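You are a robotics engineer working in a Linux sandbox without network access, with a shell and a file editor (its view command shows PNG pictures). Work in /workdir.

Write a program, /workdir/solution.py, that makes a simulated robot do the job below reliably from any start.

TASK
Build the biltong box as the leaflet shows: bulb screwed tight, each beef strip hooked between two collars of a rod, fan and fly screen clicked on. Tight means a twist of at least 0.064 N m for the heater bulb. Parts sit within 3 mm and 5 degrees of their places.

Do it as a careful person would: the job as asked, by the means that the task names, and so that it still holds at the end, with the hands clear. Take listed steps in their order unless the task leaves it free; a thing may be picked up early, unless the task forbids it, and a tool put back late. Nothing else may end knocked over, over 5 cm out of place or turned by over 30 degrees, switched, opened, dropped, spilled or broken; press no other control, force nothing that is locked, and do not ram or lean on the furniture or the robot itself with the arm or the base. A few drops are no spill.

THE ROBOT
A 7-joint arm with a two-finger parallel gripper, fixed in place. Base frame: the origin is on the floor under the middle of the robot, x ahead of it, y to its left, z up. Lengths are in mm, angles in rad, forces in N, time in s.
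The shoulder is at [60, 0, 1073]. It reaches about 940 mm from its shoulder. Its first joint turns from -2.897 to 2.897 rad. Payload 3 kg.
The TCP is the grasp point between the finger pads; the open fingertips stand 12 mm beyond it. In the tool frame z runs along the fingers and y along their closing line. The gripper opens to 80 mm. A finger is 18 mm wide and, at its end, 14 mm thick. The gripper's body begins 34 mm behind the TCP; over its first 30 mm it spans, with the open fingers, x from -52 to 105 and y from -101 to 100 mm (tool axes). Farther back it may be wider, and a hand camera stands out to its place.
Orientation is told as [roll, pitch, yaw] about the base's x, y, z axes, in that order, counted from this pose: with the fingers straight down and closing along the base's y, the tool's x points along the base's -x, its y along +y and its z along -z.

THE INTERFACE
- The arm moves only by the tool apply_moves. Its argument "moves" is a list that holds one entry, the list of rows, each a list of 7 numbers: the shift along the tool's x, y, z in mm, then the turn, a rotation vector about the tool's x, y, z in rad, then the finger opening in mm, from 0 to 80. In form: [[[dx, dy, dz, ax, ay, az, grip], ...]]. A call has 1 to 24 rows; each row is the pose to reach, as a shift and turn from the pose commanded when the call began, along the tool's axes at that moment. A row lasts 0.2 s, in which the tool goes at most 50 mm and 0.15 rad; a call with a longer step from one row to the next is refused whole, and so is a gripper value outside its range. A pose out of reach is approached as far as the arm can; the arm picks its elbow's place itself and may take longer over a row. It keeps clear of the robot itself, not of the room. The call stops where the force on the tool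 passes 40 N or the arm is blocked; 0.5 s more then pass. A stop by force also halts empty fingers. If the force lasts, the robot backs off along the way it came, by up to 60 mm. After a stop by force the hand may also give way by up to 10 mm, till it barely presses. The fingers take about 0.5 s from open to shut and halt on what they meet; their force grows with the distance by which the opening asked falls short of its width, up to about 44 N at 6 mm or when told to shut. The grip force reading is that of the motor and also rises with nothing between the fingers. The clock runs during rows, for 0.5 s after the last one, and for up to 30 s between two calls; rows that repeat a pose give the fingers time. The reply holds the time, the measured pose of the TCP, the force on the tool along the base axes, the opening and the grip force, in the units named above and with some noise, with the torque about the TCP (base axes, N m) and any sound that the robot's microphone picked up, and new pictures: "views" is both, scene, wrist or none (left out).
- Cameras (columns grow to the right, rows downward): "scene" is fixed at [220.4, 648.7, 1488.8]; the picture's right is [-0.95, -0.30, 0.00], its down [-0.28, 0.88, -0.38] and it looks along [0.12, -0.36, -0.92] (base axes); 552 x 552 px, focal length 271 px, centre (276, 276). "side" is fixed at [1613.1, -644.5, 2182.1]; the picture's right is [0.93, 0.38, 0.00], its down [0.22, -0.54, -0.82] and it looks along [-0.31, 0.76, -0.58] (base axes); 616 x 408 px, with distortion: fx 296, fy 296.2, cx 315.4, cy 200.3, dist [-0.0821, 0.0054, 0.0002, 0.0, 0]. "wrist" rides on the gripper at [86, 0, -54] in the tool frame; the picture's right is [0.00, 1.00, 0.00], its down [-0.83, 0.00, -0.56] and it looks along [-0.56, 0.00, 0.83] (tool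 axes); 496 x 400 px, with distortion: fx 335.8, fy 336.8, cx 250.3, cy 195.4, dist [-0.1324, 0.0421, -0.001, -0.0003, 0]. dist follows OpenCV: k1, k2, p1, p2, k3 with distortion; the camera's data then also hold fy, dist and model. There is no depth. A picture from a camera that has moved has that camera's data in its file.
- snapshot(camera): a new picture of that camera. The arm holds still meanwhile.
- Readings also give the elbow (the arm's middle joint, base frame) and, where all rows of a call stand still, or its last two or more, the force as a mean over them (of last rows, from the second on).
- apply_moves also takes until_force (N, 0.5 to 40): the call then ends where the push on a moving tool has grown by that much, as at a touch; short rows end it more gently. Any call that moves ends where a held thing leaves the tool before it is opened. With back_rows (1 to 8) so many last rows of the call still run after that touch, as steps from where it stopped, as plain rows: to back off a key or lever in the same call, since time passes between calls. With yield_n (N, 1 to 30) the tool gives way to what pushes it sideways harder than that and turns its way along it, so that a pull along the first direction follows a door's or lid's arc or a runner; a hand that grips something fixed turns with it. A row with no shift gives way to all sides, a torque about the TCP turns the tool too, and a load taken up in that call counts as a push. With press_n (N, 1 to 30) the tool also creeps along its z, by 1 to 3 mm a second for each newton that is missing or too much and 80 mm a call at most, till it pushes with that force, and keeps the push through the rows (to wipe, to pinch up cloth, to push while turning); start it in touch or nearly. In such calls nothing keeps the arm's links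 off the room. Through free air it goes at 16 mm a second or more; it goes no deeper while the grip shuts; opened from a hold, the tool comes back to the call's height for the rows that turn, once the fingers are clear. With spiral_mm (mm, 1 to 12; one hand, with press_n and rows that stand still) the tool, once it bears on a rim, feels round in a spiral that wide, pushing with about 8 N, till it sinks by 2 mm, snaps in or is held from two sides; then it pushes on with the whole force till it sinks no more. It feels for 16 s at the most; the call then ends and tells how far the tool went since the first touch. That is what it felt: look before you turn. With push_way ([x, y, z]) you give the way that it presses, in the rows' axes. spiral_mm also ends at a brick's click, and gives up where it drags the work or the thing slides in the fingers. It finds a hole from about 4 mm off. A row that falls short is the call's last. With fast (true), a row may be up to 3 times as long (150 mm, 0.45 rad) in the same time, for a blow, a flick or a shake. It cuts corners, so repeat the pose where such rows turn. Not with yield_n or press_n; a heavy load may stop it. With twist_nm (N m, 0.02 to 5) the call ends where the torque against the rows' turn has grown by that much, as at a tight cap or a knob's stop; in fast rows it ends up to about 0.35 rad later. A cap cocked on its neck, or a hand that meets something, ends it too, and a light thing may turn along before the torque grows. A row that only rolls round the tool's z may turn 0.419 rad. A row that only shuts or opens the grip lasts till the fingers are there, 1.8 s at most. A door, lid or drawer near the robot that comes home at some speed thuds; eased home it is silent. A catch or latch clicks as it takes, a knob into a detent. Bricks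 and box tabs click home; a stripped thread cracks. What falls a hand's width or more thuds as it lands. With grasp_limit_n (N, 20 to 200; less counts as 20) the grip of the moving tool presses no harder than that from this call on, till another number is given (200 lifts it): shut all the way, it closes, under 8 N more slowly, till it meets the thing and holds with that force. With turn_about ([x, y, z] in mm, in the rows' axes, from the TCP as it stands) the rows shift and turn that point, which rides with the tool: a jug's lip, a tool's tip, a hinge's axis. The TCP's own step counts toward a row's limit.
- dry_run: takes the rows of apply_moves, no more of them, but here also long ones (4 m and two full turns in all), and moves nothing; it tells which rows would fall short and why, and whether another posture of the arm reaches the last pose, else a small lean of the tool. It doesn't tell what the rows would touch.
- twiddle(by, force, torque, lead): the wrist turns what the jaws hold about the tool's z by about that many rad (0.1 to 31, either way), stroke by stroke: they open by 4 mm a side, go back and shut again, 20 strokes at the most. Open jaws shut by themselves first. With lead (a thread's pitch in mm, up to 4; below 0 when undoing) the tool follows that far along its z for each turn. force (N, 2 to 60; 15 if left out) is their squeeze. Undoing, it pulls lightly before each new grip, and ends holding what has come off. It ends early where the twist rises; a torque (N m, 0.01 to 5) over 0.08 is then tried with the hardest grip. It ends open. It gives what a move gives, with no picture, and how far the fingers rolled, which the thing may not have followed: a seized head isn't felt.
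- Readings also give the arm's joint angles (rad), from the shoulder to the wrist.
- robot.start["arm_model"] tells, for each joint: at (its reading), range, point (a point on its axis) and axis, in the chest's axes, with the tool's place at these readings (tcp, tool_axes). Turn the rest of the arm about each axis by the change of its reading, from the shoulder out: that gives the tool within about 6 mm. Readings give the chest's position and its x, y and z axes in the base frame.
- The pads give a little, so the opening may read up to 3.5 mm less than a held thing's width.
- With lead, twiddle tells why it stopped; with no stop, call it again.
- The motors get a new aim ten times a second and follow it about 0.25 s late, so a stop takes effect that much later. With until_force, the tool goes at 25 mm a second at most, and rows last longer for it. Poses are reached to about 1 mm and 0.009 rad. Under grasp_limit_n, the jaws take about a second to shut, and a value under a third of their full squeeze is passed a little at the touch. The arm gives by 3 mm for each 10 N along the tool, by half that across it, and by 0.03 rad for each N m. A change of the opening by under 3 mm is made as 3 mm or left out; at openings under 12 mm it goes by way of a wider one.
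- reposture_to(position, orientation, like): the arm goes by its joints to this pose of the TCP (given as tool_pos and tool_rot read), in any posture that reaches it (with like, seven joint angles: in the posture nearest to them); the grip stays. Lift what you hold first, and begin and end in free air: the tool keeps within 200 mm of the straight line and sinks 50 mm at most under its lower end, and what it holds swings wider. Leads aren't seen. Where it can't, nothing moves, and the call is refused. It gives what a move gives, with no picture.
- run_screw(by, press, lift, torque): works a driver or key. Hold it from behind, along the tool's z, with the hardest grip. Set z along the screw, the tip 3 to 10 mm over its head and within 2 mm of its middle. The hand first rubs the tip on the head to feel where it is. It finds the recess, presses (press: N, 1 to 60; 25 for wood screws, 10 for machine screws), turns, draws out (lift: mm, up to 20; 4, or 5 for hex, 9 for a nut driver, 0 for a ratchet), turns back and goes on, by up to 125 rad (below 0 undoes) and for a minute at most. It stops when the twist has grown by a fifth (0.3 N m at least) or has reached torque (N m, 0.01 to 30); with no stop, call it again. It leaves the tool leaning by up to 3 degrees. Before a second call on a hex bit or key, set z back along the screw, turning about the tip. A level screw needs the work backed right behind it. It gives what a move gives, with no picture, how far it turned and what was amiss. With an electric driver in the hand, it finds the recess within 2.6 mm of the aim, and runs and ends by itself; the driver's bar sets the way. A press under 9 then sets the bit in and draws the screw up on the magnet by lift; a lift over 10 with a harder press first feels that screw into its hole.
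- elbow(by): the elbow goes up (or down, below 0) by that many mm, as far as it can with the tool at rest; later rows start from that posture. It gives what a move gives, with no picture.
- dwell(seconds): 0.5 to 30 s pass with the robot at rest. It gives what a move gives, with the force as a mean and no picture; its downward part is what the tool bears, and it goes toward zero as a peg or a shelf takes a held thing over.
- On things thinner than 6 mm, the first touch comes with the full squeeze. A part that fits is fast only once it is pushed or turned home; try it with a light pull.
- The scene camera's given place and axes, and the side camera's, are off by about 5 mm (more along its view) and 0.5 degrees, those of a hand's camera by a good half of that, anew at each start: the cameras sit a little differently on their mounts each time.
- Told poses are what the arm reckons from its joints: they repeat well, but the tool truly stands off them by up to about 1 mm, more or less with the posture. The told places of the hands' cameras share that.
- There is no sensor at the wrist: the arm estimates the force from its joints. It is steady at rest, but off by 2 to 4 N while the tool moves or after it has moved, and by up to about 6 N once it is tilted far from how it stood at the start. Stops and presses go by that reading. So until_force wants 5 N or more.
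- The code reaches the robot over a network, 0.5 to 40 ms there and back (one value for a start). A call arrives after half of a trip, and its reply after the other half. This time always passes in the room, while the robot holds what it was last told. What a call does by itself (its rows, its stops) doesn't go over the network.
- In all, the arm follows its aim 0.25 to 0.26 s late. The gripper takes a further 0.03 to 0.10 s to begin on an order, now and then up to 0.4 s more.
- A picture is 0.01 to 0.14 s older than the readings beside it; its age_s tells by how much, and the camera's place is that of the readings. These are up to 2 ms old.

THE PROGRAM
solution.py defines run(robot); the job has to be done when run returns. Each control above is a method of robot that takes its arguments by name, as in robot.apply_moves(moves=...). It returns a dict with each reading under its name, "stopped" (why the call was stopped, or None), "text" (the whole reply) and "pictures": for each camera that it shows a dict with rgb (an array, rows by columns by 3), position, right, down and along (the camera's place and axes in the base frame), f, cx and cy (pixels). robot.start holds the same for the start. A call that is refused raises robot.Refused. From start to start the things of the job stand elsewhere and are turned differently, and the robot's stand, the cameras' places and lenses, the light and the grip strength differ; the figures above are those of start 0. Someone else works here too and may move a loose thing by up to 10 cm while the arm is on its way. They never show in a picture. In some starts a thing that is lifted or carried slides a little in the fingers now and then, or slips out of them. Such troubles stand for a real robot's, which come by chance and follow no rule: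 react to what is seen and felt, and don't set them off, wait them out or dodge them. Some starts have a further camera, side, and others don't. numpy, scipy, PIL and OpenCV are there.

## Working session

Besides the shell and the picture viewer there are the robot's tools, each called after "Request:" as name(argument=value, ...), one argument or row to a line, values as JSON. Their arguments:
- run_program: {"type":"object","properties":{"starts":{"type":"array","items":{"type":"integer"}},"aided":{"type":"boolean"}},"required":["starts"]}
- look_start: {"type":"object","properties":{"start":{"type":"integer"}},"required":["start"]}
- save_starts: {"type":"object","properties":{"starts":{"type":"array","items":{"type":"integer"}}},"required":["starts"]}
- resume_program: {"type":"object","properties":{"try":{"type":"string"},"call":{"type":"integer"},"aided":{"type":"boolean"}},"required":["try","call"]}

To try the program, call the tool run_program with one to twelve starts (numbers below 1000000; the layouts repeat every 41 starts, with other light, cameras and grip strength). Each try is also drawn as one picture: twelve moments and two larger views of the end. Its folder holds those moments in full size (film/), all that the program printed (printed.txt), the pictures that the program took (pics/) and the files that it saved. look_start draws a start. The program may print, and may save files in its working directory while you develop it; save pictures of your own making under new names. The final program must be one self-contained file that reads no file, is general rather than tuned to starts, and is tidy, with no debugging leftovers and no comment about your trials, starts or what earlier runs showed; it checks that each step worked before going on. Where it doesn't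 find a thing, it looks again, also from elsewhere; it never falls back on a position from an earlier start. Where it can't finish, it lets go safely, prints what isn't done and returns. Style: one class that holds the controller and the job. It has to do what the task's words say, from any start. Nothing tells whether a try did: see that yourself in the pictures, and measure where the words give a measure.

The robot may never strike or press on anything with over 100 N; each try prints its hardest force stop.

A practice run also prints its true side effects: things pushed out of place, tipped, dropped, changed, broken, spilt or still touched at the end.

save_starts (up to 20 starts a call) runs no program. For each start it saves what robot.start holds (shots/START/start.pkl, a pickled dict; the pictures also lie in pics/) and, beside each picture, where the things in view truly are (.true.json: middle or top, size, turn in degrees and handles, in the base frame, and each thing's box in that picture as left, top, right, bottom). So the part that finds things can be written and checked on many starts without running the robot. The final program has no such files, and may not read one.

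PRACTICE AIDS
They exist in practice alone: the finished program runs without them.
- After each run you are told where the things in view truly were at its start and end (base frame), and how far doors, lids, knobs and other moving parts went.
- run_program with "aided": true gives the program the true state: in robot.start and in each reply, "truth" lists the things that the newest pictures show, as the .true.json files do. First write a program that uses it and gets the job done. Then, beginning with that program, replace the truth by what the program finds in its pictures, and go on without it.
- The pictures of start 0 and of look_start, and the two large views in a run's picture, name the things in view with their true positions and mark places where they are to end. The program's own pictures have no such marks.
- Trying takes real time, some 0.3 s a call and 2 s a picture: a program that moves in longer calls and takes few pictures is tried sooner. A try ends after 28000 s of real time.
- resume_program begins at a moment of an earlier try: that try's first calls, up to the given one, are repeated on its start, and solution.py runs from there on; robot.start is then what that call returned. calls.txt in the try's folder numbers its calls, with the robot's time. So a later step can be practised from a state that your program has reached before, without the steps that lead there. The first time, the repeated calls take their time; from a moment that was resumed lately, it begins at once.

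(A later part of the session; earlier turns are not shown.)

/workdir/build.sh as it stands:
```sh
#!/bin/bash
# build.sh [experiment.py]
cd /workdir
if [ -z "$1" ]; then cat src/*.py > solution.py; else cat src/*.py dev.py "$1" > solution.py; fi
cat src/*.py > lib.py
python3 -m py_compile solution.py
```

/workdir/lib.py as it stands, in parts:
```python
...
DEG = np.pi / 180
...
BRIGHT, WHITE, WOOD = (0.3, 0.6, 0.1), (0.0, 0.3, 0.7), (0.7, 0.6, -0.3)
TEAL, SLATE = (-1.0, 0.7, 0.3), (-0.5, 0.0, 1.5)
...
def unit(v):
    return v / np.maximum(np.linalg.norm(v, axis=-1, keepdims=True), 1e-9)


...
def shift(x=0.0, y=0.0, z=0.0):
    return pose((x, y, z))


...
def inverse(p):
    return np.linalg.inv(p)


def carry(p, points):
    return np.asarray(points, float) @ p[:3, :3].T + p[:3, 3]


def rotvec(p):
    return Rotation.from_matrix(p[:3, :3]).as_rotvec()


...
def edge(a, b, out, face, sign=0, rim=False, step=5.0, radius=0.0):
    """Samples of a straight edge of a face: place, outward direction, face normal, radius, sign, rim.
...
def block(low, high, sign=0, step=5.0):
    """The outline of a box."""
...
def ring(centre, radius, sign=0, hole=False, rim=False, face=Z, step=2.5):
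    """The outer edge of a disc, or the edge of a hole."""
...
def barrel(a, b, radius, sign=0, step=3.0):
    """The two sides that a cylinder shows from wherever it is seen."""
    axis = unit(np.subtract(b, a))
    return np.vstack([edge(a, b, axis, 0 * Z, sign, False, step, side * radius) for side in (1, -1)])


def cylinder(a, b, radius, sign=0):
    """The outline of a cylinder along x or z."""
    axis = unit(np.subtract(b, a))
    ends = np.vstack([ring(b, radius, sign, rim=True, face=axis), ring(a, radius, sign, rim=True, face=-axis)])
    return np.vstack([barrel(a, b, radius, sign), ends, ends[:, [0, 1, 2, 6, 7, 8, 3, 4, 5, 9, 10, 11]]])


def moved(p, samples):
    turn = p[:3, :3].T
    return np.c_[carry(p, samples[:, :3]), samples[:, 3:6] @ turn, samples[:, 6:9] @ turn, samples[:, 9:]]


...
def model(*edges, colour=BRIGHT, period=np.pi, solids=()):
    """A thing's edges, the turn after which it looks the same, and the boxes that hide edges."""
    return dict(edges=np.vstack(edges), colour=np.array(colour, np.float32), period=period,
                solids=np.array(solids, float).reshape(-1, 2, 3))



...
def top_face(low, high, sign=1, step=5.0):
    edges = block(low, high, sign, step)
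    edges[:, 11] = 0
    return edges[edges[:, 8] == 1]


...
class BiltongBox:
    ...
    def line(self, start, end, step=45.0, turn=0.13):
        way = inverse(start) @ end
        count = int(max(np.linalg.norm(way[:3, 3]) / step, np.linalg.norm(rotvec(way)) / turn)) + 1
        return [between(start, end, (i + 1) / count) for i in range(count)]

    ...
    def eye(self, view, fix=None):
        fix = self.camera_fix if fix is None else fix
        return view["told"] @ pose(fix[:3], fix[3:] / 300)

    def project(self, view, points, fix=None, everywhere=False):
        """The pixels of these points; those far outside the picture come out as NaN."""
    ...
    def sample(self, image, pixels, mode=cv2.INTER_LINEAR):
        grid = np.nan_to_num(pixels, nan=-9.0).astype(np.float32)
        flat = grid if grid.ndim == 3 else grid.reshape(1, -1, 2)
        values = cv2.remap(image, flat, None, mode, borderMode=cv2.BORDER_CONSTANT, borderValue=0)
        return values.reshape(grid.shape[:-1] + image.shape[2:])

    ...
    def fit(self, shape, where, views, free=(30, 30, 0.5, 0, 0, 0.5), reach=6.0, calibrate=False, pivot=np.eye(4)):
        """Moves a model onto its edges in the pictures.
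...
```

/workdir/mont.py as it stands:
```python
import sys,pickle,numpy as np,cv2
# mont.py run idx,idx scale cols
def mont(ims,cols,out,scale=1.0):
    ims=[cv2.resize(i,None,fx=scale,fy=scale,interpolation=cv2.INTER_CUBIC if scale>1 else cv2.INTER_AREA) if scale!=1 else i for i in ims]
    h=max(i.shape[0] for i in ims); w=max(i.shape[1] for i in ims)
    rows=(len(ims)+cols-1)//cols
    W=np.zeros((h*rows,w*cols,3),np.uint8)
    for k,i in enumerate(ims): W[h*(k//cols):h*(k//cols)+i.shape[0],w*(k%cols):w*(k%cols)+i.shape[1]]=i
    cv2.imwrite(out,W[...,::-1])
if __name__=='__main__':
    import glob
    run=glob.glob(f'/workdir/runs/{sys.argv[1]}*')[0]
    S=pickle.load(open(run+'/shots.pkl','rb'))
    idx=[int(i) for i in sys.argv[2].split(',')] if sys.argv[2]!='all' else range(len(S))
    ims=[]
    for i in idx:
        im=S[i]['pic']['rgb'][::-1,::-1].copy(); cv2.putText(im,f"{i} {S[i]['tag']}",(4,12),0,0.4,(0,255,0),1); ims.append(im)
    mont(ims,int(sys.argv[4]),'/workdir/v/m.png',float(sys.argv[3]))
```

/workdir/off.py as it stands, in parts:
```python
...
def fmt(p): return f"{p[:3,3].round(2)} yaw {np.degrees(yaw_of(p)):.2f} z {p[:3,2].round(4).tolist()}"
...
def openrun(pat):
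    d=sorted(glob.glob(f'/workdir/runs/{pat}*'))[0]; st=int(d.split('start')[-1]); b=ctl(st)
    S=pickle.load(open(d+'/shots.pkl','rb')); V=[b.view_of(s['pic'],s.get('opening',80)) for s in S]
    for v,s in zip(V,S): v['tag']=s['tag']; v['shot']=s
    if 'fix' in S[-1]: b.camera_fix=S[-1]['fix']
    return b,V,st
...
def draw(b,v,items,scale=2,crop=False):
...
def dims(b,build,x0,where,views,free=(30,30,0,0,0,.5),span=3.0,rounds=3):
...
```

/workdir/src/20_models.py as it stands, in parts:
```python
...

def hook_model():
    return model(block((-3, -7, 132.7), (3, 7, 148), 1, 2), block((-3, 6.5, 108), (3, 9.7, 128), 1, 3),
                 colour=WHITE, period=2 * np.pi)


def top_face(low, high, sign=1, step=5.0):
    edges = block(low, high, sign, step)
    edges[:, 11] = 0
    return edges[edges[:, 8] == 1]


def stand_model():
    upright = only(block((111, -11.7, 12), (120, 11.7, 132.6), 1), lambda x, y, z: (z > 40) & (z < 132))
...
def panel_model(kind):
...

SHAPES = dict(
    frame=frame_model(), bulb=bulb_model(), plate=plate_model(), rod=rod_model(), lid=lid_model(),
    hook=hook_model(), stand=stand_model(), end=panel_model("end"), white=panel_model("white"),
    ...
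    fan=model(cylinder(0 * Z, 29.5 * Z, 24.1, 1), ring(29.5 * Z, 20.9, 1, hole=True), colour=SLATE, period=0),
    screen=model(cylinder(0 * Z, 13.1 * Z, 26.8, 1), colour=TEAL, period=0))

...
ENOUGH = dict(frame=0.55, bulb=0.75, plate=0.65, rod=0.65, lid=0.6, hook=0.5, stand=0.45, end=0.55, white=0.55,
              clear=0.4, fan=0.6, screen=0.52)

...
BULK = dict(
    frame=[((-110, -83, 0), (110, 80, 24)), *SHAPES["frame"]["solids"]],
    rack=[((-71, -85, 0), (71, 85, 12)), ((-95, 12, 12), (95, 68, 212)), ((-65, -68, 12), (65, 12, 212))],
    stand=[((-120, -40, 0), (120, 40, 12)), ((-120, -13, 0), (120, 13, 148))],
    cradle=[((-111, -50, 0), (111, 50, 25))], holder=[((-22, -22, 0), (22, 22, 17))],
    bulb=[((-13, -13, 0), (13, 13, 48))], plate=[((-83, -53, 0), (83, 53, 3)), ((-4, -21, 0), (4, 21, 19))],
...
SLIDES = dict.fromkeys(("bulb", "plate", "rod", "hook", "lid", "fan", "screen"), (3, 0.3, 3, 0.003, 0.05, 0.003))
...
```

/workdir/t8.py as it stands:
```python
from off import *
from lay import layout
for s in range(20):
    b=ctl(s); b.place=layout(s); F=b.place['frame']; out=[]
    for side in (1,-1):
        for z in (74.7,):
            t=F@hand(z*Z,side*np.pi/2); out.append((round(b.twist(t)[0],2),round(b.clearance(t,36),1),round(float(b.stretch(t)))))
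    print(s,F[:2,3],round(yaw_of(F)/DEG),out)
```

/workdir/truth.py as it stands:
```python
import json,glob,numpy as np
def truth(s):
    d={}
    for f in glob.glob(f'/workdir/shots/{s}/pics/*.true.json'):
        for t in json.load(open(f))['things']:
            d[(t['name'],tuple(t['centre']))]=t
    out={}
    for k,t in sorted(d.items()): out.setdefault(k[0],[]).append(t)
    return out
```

View /workdir/v/m.png

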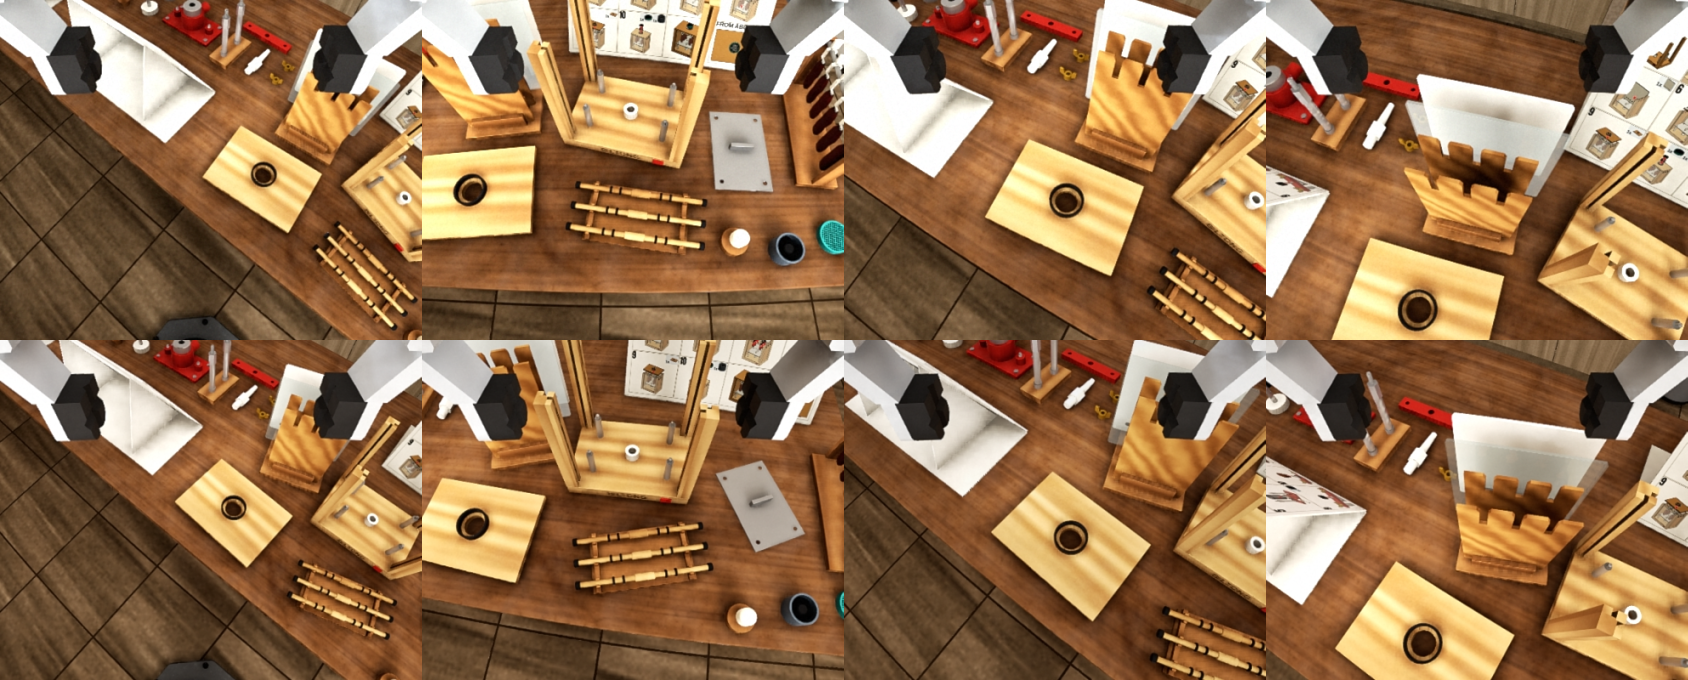

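```bash
cd /workdir && sed -i 's/b=ctl(s); b.place=layout(s)/b,L,_=layout(s); b.place=L/' t8.py && python3 t8.py; python3 - <<'E'
from off import *
b,V,st=openrun('027')
R=[v for v in V if 'rack' in v['shot']['place']][0]['shot']['place']['rack']
ims=[];
for i,v in enumerate(V):
    p=b.project(v,carry(R,[0,0,20]))
    if np.all(np.isfinite(p)) and 40<p[0]<456 and 40<p[1]<380: 
        im=v['rgb'].astype(np.uint8)[::-1,::-1].copy(); cv2.putText(im,str(i),(4,14),0,.5,(0,255,0),1); ims.append(im)
print(len(ims),len(V))
mont(ims[-6:],3,'v/m.png',1.1)
E
```

```text
0 [540.29 481.77] -59 [(np.float64(-0.25), np.float64(5.9), 595), (np.float64(2.9), np.float64(5.9), 595)]
1 [476.04 542.08] -44 [(np.float64(-0.11), np.float64(2.9), 598), (np.float64(3.03), np.float64(2.9), 598)]
2 [382.06 467.06] -45 [(np.float64(-0.18), np.float64(5.9), 482), (np.float64(2.96), np.float64(5.9), 482)]
3 [469.04 452.85] 140 [(np.float64(3.18), np.float64(0.4), 525), (np.float64(0.04), np.float64(0.4), 525)]
4 [445.98 631.9 ] 137 [(np.float64(2.94), np.float64(6.4), 654), (np.float64(-0.2), np.float64(6.4), 654)]
5 [787.53 142.29] 79 [(np.float64(2.76), np.float64(0.0), 655), (np.float64(-0.39), np.float64(0.0), 655)]
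6 [537.06 471.06] -45 [(np.float64(0.01), np.float64(1.6), 585), (np.float64(3.15), np.float64(1.6), 585)]
7 [424.68 428.34] -27 [(np.float64(0.23), np.float64(-0.2), 477), (np.float64(3.38), np.float64(-0.2), 477)]
8 [414.06 362.06] -45 [(np.float64(-0.01), np.float64(1.5), 421), (np.float64(3.13), np.float64(1.5), 421)]
9 [491.17 347.94] -51 [(np.float64(0.0), np.float64(1.1), 469), (np.float64(3.14), np.float64(1.0), 469)]
10 [ 371.02 -394.1 ] -137 [(np.float64(0.08), np.float64(-0.2), 417), (np.float64(3.22), np.float64(-0.2), 417)]
11 [382.1  486.02] -47 [(np.float64(-0.24), np.float64(5.9), 498), (np.float64(2.91), np.float64(5.9), 498)]
12 [404.18 510.92] -52 [(np.float64(-0.31), np.float64(1.9), 530), (np.float64(2.83), np.float64(2.0), 530)]
13 [630.5   58.97] -91 [(np.float64(-0.12), np.float64(3.5), 488), (np.float64(3.02), np.float64(3.5), 488)]
14 [551.74 -42.52] 10 [(np.float64(1.83), np.float64(2.2), 409), (np.float64(-1.31), np.float64(2.2), 409)]
15 [467.37 432.64] 155 [(np.float64(3.46), np.float64(0.3), 509), (np.float64(0.32), np.float64(0.3), 509)]
16 [461.21 357.73] 148 [(np.float64(3.43), np.float64(-0.4), 452), (np.float64(0.28), np.float64(-0.4), 452)]
17 [485.96 483.15] -40 [(np.float64(0.02), np.float64(1.0), 558), (np.float64(3.17), np.float64(1.0), 558)]
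18 [435.15 556.04] -130 [(np.float64(-1.68), np.float64(-0.3), 585), (np.float64(1.47), np.float64(-0.3), 585)]
19 [598.5   49.97] -91 [(np.float64(-0.11), np.float64(2.7), 456), (np.float64(3.03), np.float64(2.7), 456)]
18 49
```

View /workdir/v/m.png

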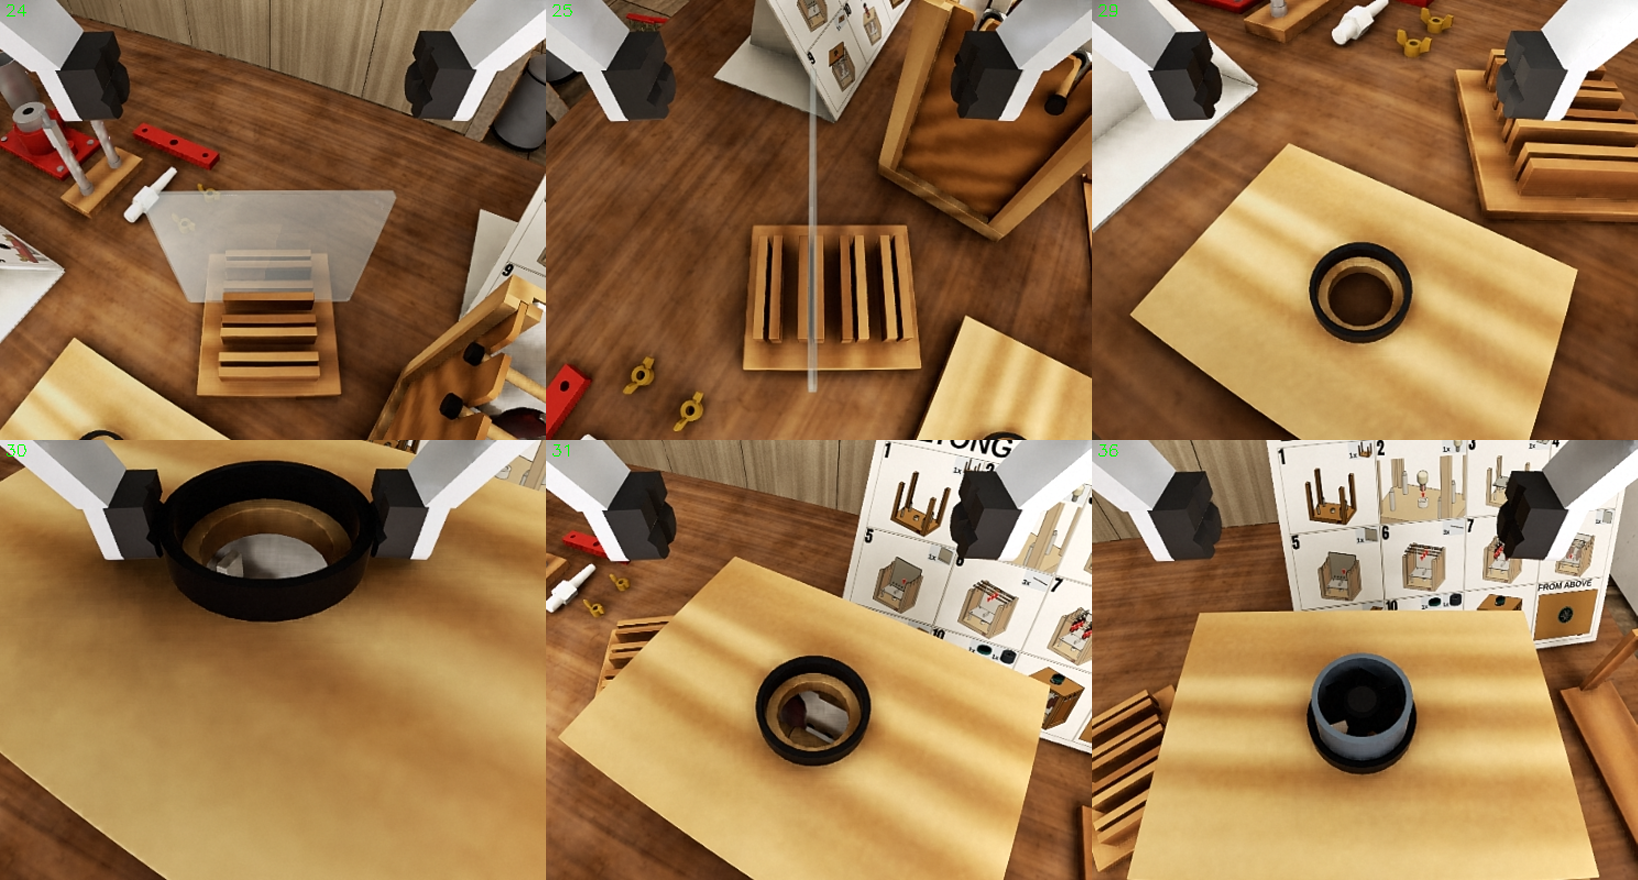

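```bash
cd /workdir && python3 - <<'E'
from off import *
ims=[]
for run,kinds in (('024',('end','white')),('026',('rod',)),('027',('hook','clear','lid'))):
    b,V,st=openrun(run)
    for k in kinds:
        for i,v in enumerate(V):
            if v['shot']['load']==k:
                im=v['rgb'].astype(np.uint8)[::-1,::-1].copy(); cv2.putText(im,f"{run} {i} {k}",(4,14),0,.5,(0,255,0),1); ims.append(im); print(k,fmt(v['shot']['held'])); break
mont(ims,3,'v/m.png',1.1)
E
```

```text
end [  0.92   0.   203.  ] yaw 180.00 z [0.0, 0.0, -1.0]
white [ -0.16   0.   203.  ] yaw 180.00 z [0.0, 0.0, -1.0]
rod [-0.4   3.14 22.12] yaw -0.02 z [-0.0001, -0.206, -0.9786]
hook [  0.08   0.35 147.11] yaw -179.92 z [-0.0012, -0.0034, -1.0]
clear [  0.33   0.   203.  ] yaw 180.00 z [-0.0, 0.0, -1.0]
lid [-0.52  0.22 31.2 ] yaw 120.00 z [-0.002, 0.0, -1.0]
```

View /workdir/v/m.png

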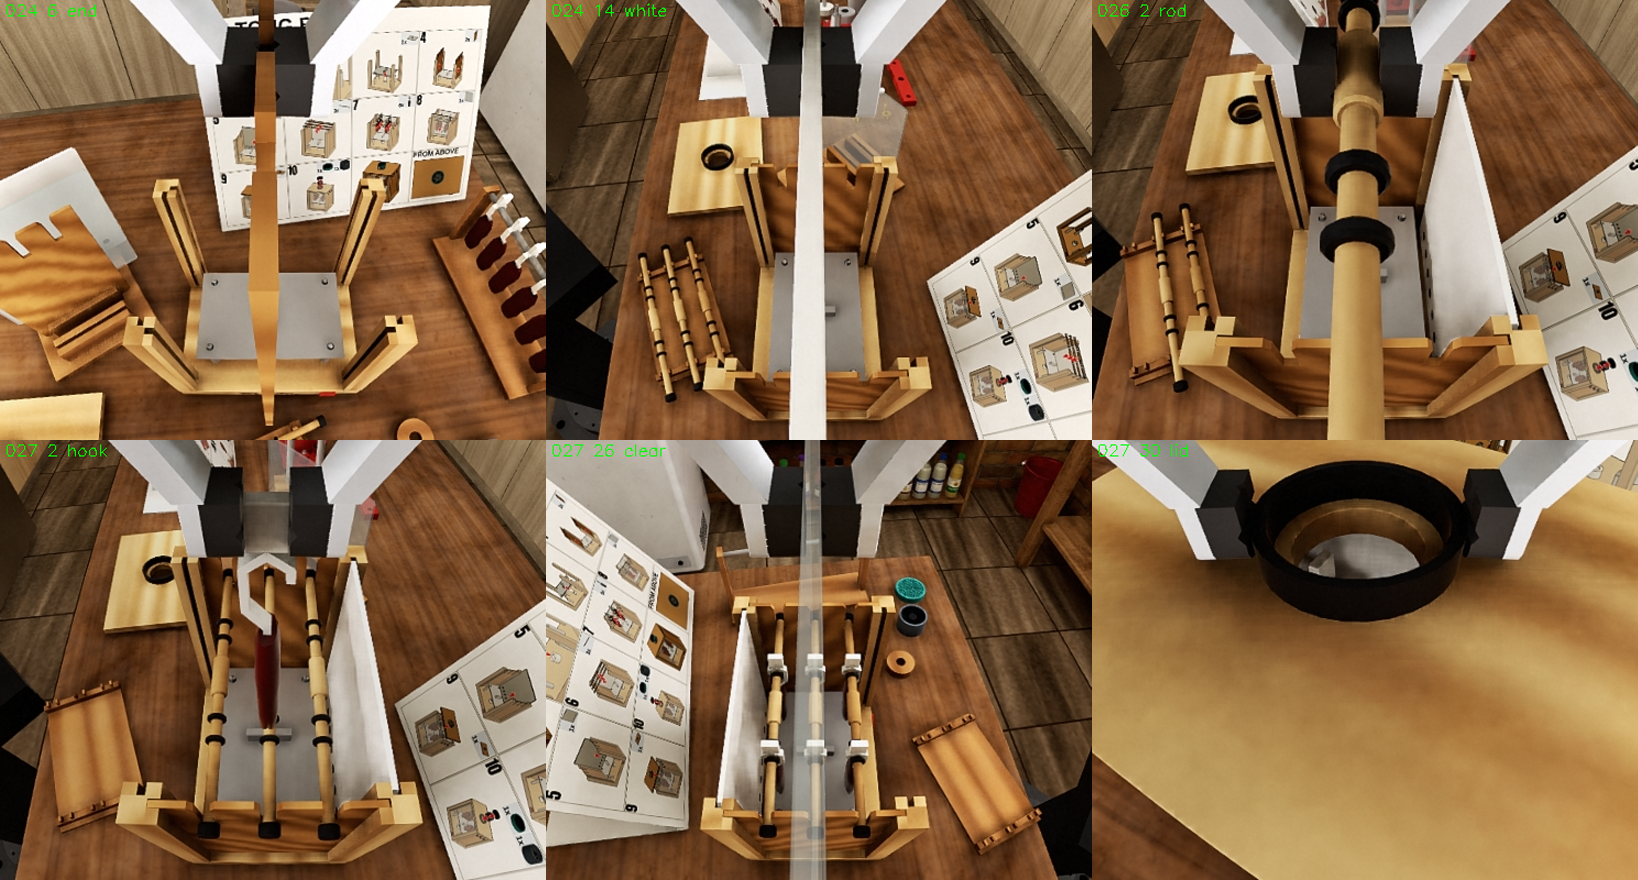

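```bash
cd /workdir && python3 - <<'E'
from off import *
b,V,st=openrun('027')
ims=[]
for v in [v for v in V if v['shot']['load']=='hook'][:3]:
    W=v['tool']@v['shot']['held']; eye=carry(inverse(W),b.eye(v)[:3,3]); print(eye)
    s=10; ys=np.arange(-16,16,1/s); zs=np.arange(150,90,-1/s)
    G=np.stack(np.broadcast_arrays(np.sign(eye[0])*3.0,ys[None],zs[:,None]),-1)
    im=b.sample(v['rgb'],b.project(v,carry(W,G)),cv2.INTER_CUBIC).clip(0,255).astype(np.uint8).copy()
    for y in range(-15,16,5): cv2.line(im,(int((y+16)*s),0),(int((y+16)*s),12),(0,255,0),1); cv2.putText(im,str(y),(int((y+16)*s)-8,24),0,.35,(0,255,0),1)
    for z in range(95,150,5):
        cv2.putText(im,str(z),(0,int((150-z)*s)+4),0,.35,(0,255,0),1)
        for y in range(-10,16,5): cv2.circle(im,(int((y+16)*s),int((150-z)*s)),1,(255,0,0),-1)
    ims.append(im)
v=V[0]; ims.append(cv2.resize(v['rgb'].astype(np.uint8)[::-1,::-1][60:300,150:350],None,fx=2.5,fy=2.5,interpolation=cv2.INTER_CUBIC))
mont(ims,4,'v/m.png',1.0)
E
```

```text
[-85.06  -0.04 199.54]
[-85.16  -0.07 199.15]
[-84.89   0.25 199.65]
```

View /workdir/v/m.png

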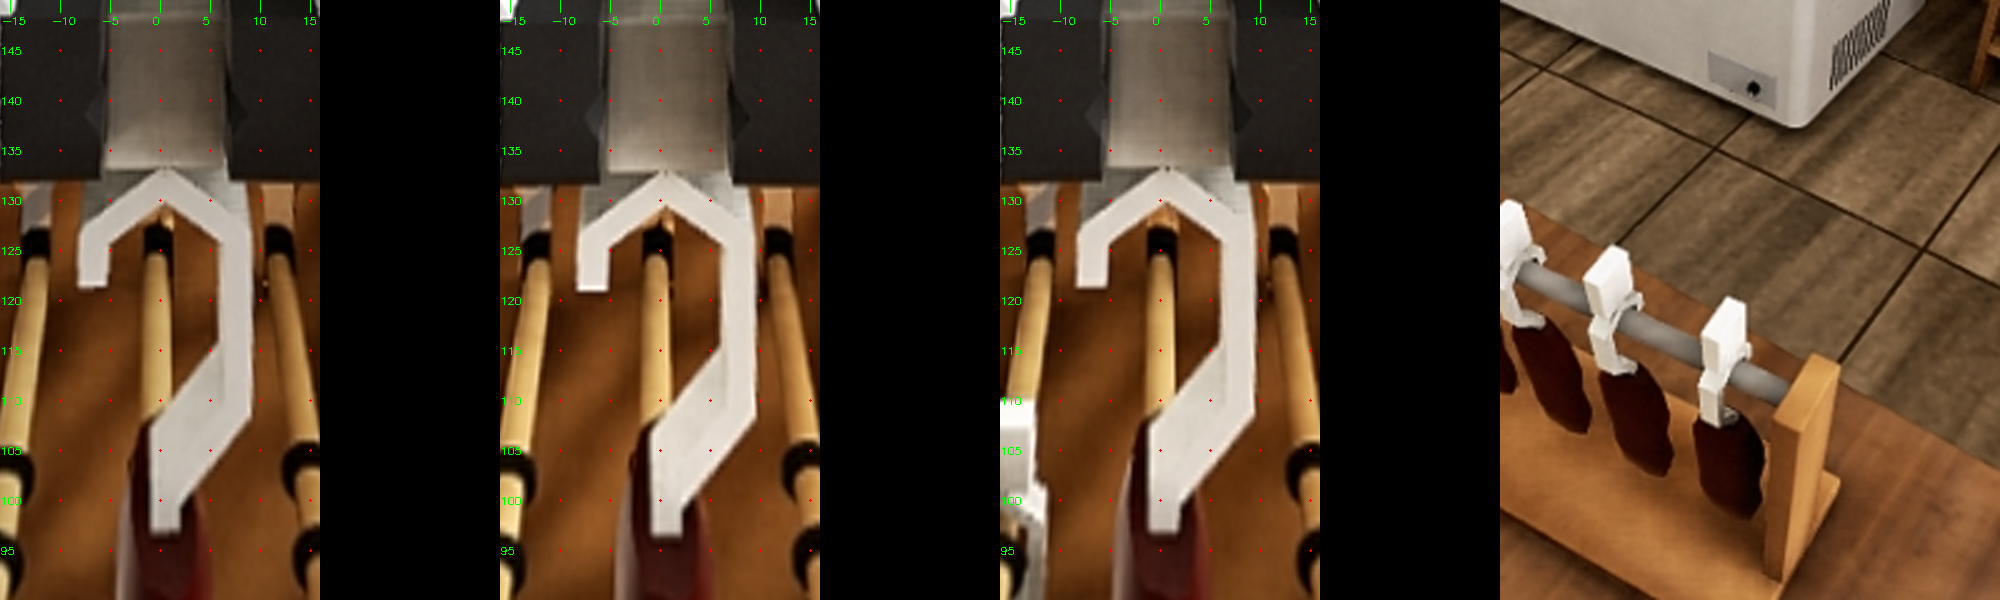

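```bash
cd /workdir && cat > t9.py <<'E'
from off import *
b,V,st=openrun('027')
R=V[24]['shot']['place']['rack']
def rack(hx,hy,h,bx,g,w,bh):
    bars=[top_face((-bx,y+g,0),(bx,y+w,bh)) for y in (-60,-20,20,60)]+[top_face((-bx,y-w,0),(bx,y-g,bh)) for y in (-60,-20,20,60)]
    return model(top_face((-hx,-hy,0),(hx,hy,h)),*bars,colour=WOOD,solids=[((-bx,y-w,h),(bx,y+w,bh)) for y in (-60,-20,20,60)])
x,w,q=dims(b,rack,[71,85,12,46,2.4,10.4,40],R,[V[24],V[25],V[29]],span=5,rounds=4)
print(x,fmt(inverse(R)@w),q)
ims=[draw(b,V[i],[(rack(*x),w)],2,520) for i in (24,25,29)]
b,V,st=openrun('028')
vs=[(i,v) for i,v in enumerate(V) if v['shot']['load'] is None and 'screen' in v['shot']['place'] and 'fan' not in v['shot']['place']]
print([i for i,v in vs])
S=vs[-1][1]['shot']['place']['screen']
def scr(r,h,ri,r2): return model(barrel(0*Z,h*Z,r,1),ring(h*Z,r2,1,rim=True),ring(0*Z,r,1,rim=True,face=-Z)[:,[0,1,2,6,7,8,3,4,5,9,10,11]],ring(0*Z,r,1,rim=True,face=-Z),colour=TEAL,period=0)
x,w,q=dims(b,scr,[26.8,13.1,20,26.8],S,[v for i,v in vs],free=(30,30,0,0,0,0),span=2,rounds=4); print(x,fmt(w),q)
ims+=[draw(b,v,[(scr(*x),w)],3,520) for i,v in vs[-1:]]
ims+=[draw(b,V[i],[],1.3)[:,:520] for i in (len(V)-4,len(V)-2)]
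mont(ims,3,'v/m.png')
E
python3 t9.py
```

```text
[71.4  84.95 10.39 46.26  2.6  11.87 41.09] [2.71 3.07 0.  ] yaw -0.08 z [0.0, 0.0, 1.0] 0.8483685220729367
[4, 5, 6, 7, 8, 9, 10, 11]
[27.19 12.93 16.75 27.36] [564.56 -25.84 740.  ] yaw 0.00 z [0.0, 0.0, 1.0] 0.871031746031746
```

View /workdir/v/m.png

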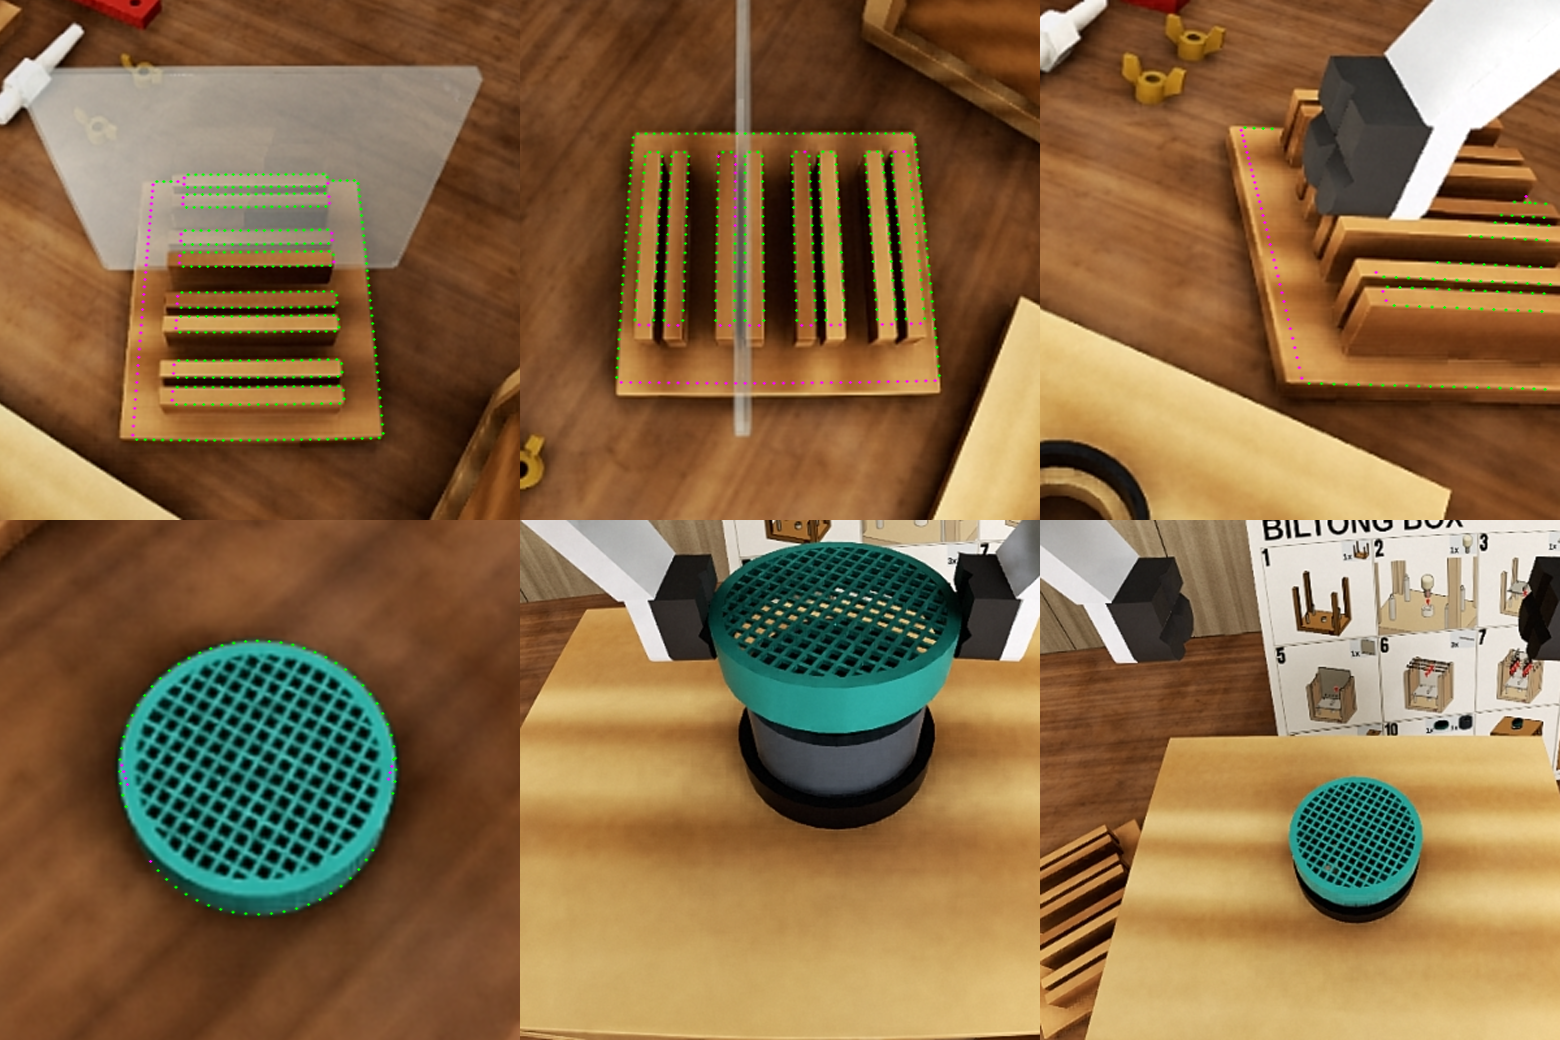

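```bash
cd /workdir && sed -i 's/x,w,q=dims(b,rack,\[71,85,12,46,2.4,10.4,40\],R,/x,w,q=dims(b,rack,[75,85,10.4,50,2.6,11.9,41],R@shift(-1,3),/; s/span=5,rounds=4/span=2,rounds=4/' t9.py && python3 t9.py | head -1 && python3 - <<'E'
p='src/20_models.py'; s=open(p).read()
s=s.replace('''def hook_model():
    return model(block((-3, -7, 132.7), (3, 7, 148), 1, 2), block((-3, 6.5, 108), (3, 9.7, 128), 1, 3),
                 colour=WHITE, period=2 * np.pi)
''','''def hook_model():
    profile = np.array([(0, y, z) for y, z in ((-8.6, 127), (-8.6, 121.3), (-5.6, 121.3), (-5.6, 125.7), (0, 129.7),
                                               (5.6, 125.7), (5.6, 110), (-1.5, 102), (-1.5, 97), (1.5, 97),
                                               (1.5, 99.5), (8.8, 108.5), (8.8, 127))])
    sides = []
    for (a, b), face in itertools.product(zip(profile, profile[1:]), (X, -X)):
        out = unit(np.cross(b - a, X))
        sides += [edge(a + 3 * face, b + 3 * face, out, face, 1, True, 1.5),
                  edge(a + 3 * face, b + 3 * face, face, out, 1, True, 1.5)]
    return model(block((-3, -7, 132.7), (3, 7, 148), 1, 2), *sides, colour=WHITE, period=2 * np.pi,
                 solids=[(-3, -7, 130), (3, 7, 148), (-3, 5.6, 108), (3, 8.8, 130)])
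''')
s=s.replace('''SHAPES = dict(
''','''def rack_model(panels):
    """The rack with these panels in it."""
    bars = [((-50, y + start, 10), (50, y + end, 41)) for y in (-60, -20, 20, 60) for start, end in ((-12, -2.6), (2.6, 12))]
    edges, solids = [top_face((-75, -85, 0), (75, 85, 10.4)), *(top_face(*bar) for bar in bars)], bars
    for kind, slot, _ in panels:
        edges.append(moved(shift(y=slot), panel_model(kind)["edges"]))
        if kind != "clear":
            solids.append(carry(shift(y=slot), BULK[kind][0]) - [0 * Z, 36 * Z * (kind == "end")])
    return model(*edges, period=2 * np.pi, solids=solids)


SHAPES = dict(
''')
s=s.replace("screen=model(cylinder(0 * Z, 13.1 * Z, 26.8, 1)","screen=model(cylinder(0 * Z, 13 * Z, 27.2, 1)")
s=s.replace("fan=0.6, screen=0.52","fan=0.6, screen=0.68, rack=0.5")
s=s.replace("rack=[((-71, -85, 0), (71, 85, 12))","rack=[((-75, -85, 0), (75, 85, 12))")
open(p,'w').write(s)
E
./build.sh; cat > t10.py <<'E'
from off import *
import sys
ims=[]
for run in ('022','024','026','027','028','029_start0','029_start1','029_start2'):
    b,V,st=openrun(run)
    for i,v in enumerate(V):
        k=v['shot']['load']
        if k not in SLIDES: continue
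        b.camera_fix=v['shot']['fix']; held=v['shot']['held']; where=v['tool']@held
        sh=SHAPES[k]; sh0=dict(sh,edges=sh['edges']*(np.arange(12)!=10)); out=[]
        for s in (sh,sh0):
            f,q=b.fit(s,where,[v],(0.3,0.5,4,0,0.03,0),10,pivot=inverse(held)); d=inverse(v['tool'])@f@inverse(held); out.append(f"{q:.2f} {d[:3,3]} {rotvec(d)[1]/DEG:.1f}")
        print(run,i,k,out)
        if not any(k==n for n,_ in ims): ims.append((k,draw(b,v,[(sh0,f)],1.5)[:450,100:650]))
mont([i for _,i in ims],4,'v/m.png',0.9)
E
python3 t10.py
```

```text
[74.81 84.93 10.43 49.7   2.58 11.85 41.05] [-0.32  3.08  0.  ] yaw -0.10 z [0.0, 0.0, 1.0] 0.9417744916820703Traceback (most recent call last):
  File "/workdir/t10.py", line 7, in <module>
    k=v['shot']['load']
      ~~~~~~~~~^^^^^^^^
KeyError: 'load'
```

View /workdir/v/m.png

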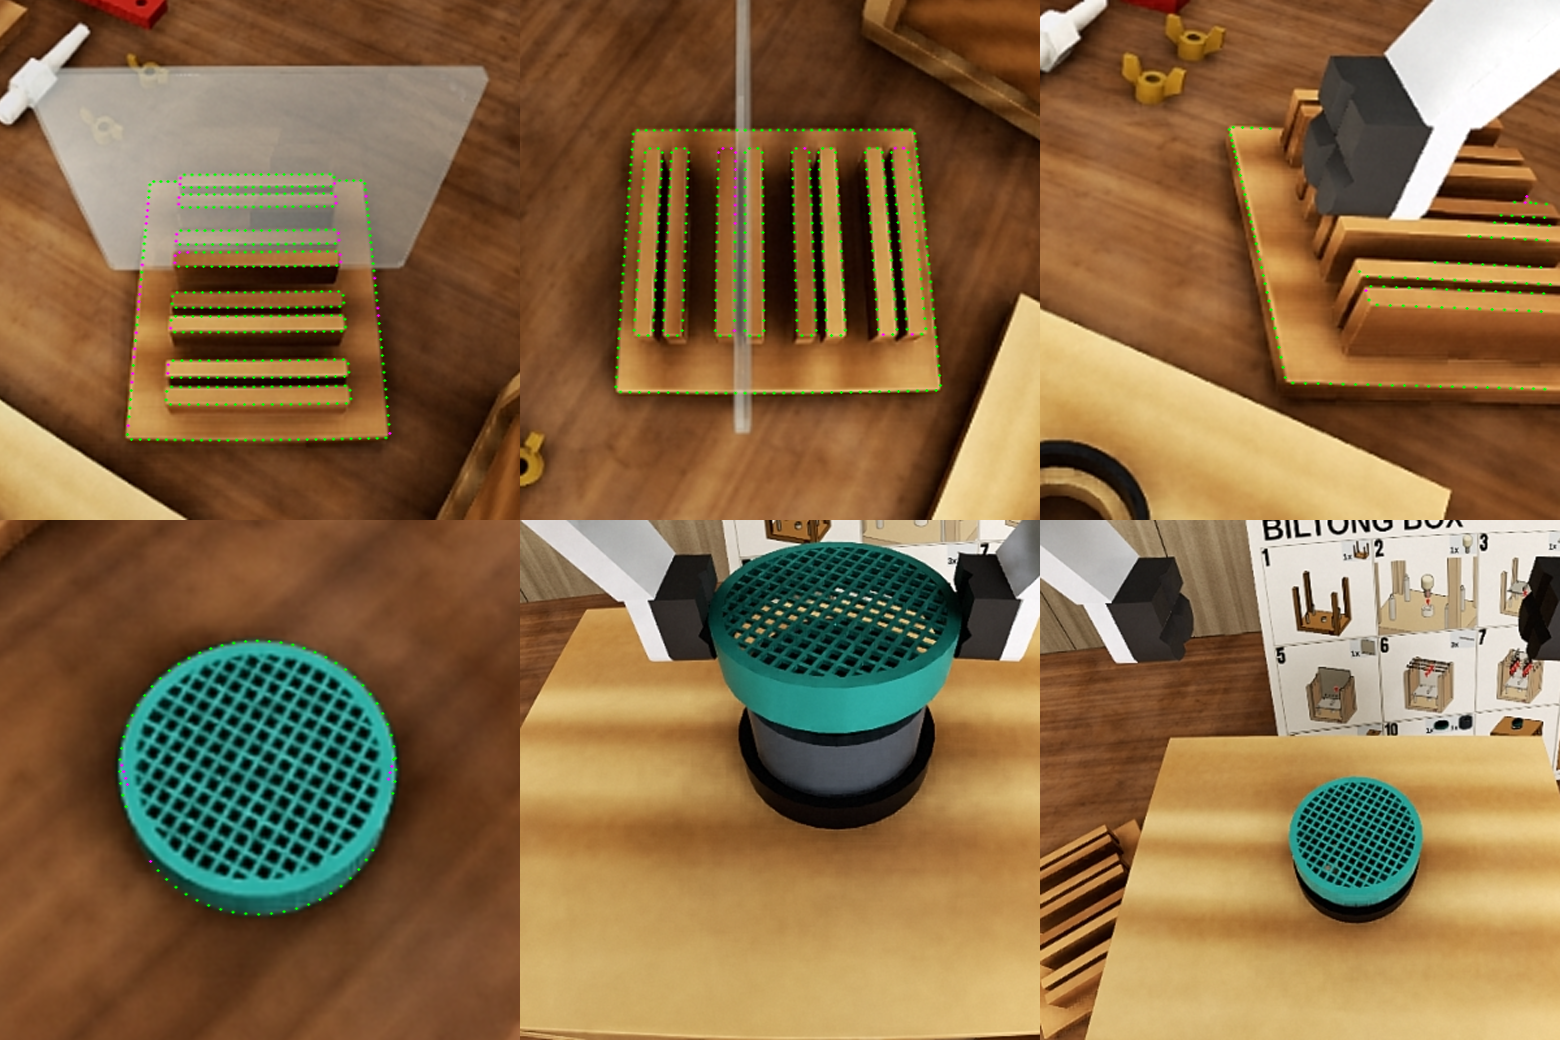

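```bash
cd /workdir && sed -i "s/k=v\['shot'\]\['load'\]/k=v['shot'].get('load')/" t10.py && python3 t10.py
```

```text
024 1 plate ['0.60 [0.22 0.13 0.72] -0.7', '0.81 [0.62 0.3  0.57] -0.1']
024 2 plate ['0.55 [-0.01  0.06  0.07] 0.1', '0.71 [-0.18  0.42  0.43] 0.0']
026 2 rod ['0.48 [ 0.01  0.97 -0.07] -0.9', '0.53 [ 0.01  0.94 -0.08] -0.8']
026 5 rod ['0.54 [-0.01  0.4   0.36] -0.3', '0.60 [-0.02  0.39  0.3 ] -0.4']
026 8 rod ['0.56 [-0.01  0.1  -0.28] -1.2', '0.60 [ 0.01  0.1  -0.36] -1.1']
026 12 hook ['0.23 [0.03 0.19 0.29] 0.7', '0.30 [0.02 0.15 0.29] 0.7']
026 13 hook ['0.25 [0.02 0.22 0.31] 0.5', '0.35 [0.03 0.18 0.34] 0.5']
026 14 hook ['0.54 [0.02 0.25 0.34] 0.5', '0.56 [0.01 0.25 0.34] 0.5']
026 15 hook ['0.56 [0.01 0.26 0.36] 0.5', '0.56 [0.01 0.26 0.35] 0.5']
026 16 hook ['0.54 [0.01 0.24 0.36] 0.5', '0.56 [0.01 0.24 0.33] 0.6']
026 17 hook ['0.54 [0.01 0.21 0.37] 0.5', '0.56 [0.01 0.22 0.36] 0.5']
026 18 hook ['0.40 [0.02 0.26 0.31] 0.6', '0.52 [0.01 0.24 0.31] 0.5']
026 19 hook ['0.37 [0.01 0.18 0.38] 0.5', '0.35 [0.02 0.19 0.35] 0.4']
026 20 hook ['0.23 [-0.    0.18  0.51] -0.0', '0.38 [0.01 0.16 0.32] 0.5']
027 2 hook ['0.52 [-0.01  0.42 -0.11] 0.2', '0.54 [-0.01  0.41 -0.16] 0.3']
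027 6 hook ['0.54 [0.03 0.65 0.12] 0.3', '0.56 [0.03 0.65 0.14] 0.3']
027 10 hook ['0.54 [ 0.03  0.56 -0.27] 0.4', '0.56 [ 0.04  0.55 -0.33] 0.4']
027 14 hook ['0.57 [0.04 0.44 0.07] 0.5', '0.58 [0.03 0.44 0.13] 0.5']
027 18 hook ['0.52 [-0.01  0.41  0.15] 0.4', '0.57 [0.   0.4  0.07] 0.5']
027 22 hook ['0.51 [0.01 0.38 0.52] 0.4', '0.57 [0.02 0.38 0.42] 0.5']
027 30 lid ['0.47 [0.17 0.02 0.59] -1.4', '0.47 [0.17 0.02 0.59] -1.4']
027 33 fan ['0.87 [ 0.1  -0.31  0.33] -0.5', '1.00 [ 0.14 -0.32  0.35] -0.4']
027 34 fan ['0.69 [ 0.03 -0.1  -0.05] -0.0', '0.71 [ 0.04 -0.1  -0.04] -0.0']
027 35 fan ['0.43 [ 0.01  0.03 -0.04] -0.3', '0.43 [ 0.    0.01 -0.08] -0.3']
028 1 fan ['0.51 [ 0.08 -0.06 -0.38] -2.3', '0.97 [ 0.14 -0.22  0.35] -0.3']
028 2 fan ['0.88 [ 0.11 -0.19  0.34] -0.4', '0.99 [ 0.09 -0.18  0.37] -0.3']
028 3 fan ['0.46 [ 0.04 -0.05 -0.43] -2.2', '0.72 [ 0.04 -0.14  0.37] -0.2']
028 12 screen ['0.80 [-0.12  0.1   0.4 ] 1.1', '0.80 [-0.08  0.1   0.36] 1.1']
028 13 screen ['0.80 [-0.11  0.07  0.48] 0.8', '0.80 [-0.1   0.11  0.44] 0.9']
028 14 screen ['0.80 [-0.04  0.06 -0.16] 1.2', '0.79 [-0.03  0.05 -0.18] 1.2']
029_start0 13 bulb ['0.39 [ 0.   -0.02  0.42] -0.0', '0.78 [0.02 0.23 0.09] -0.2']
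029_start0 14 bulb ['0.58 [-0.    0.19 -0.29] -0.1', '0.78 [-0.01  0.21 -0.29] -0.0']
029_start0 17 plate ['0.29 [0.18 0.25 0.88] 0.7', '0.74 [0.55 0.24 1.35] -0.2']
029_start0 18 plate ['0.53 [0.4  0.31 1.56] -0.7', '0.72 [0.55 0.19 1.25] -0.4']
029_start1 13 bulb ['0.58 [ 0.01 -0.21  0.89] 0.1', '0.83 [ 0.05 -0.4   0.51] -0.2']
029_start1 14 bulb ['0.58 [ 0.02 -0.29  0.65] 0.0', '0.87 [ 0.02 -0.31  0.6 ] -0.0']
029_start1 20 plate ['0.45 [-0.23 -0.06  1.1 ] 0.1', '0.82 [-0.46 -0.3   1.25] -0.7']
029_start1 21 plate ['0.65 [-0.42 -0.4   1.37] -0.1', '0.75 [-0.35 -0.2   1.29] 0.2']
029_start2 13 bulb ['0.49 [0.02 0.1  1.02] 0.0', '0.87 [0.03 0.09 0.96] -0.0']
029_start2 14 bulb ['0.19 [0.   0.02 0.37] 0.0', '0.24 [0.   0.02 0.36] 0.0']
029_start2 17 plate ['0.59 [0.15 0.06 0.91] -0.4', '0.83 [ 0.2  -0.07  0.92] -0.1']
```

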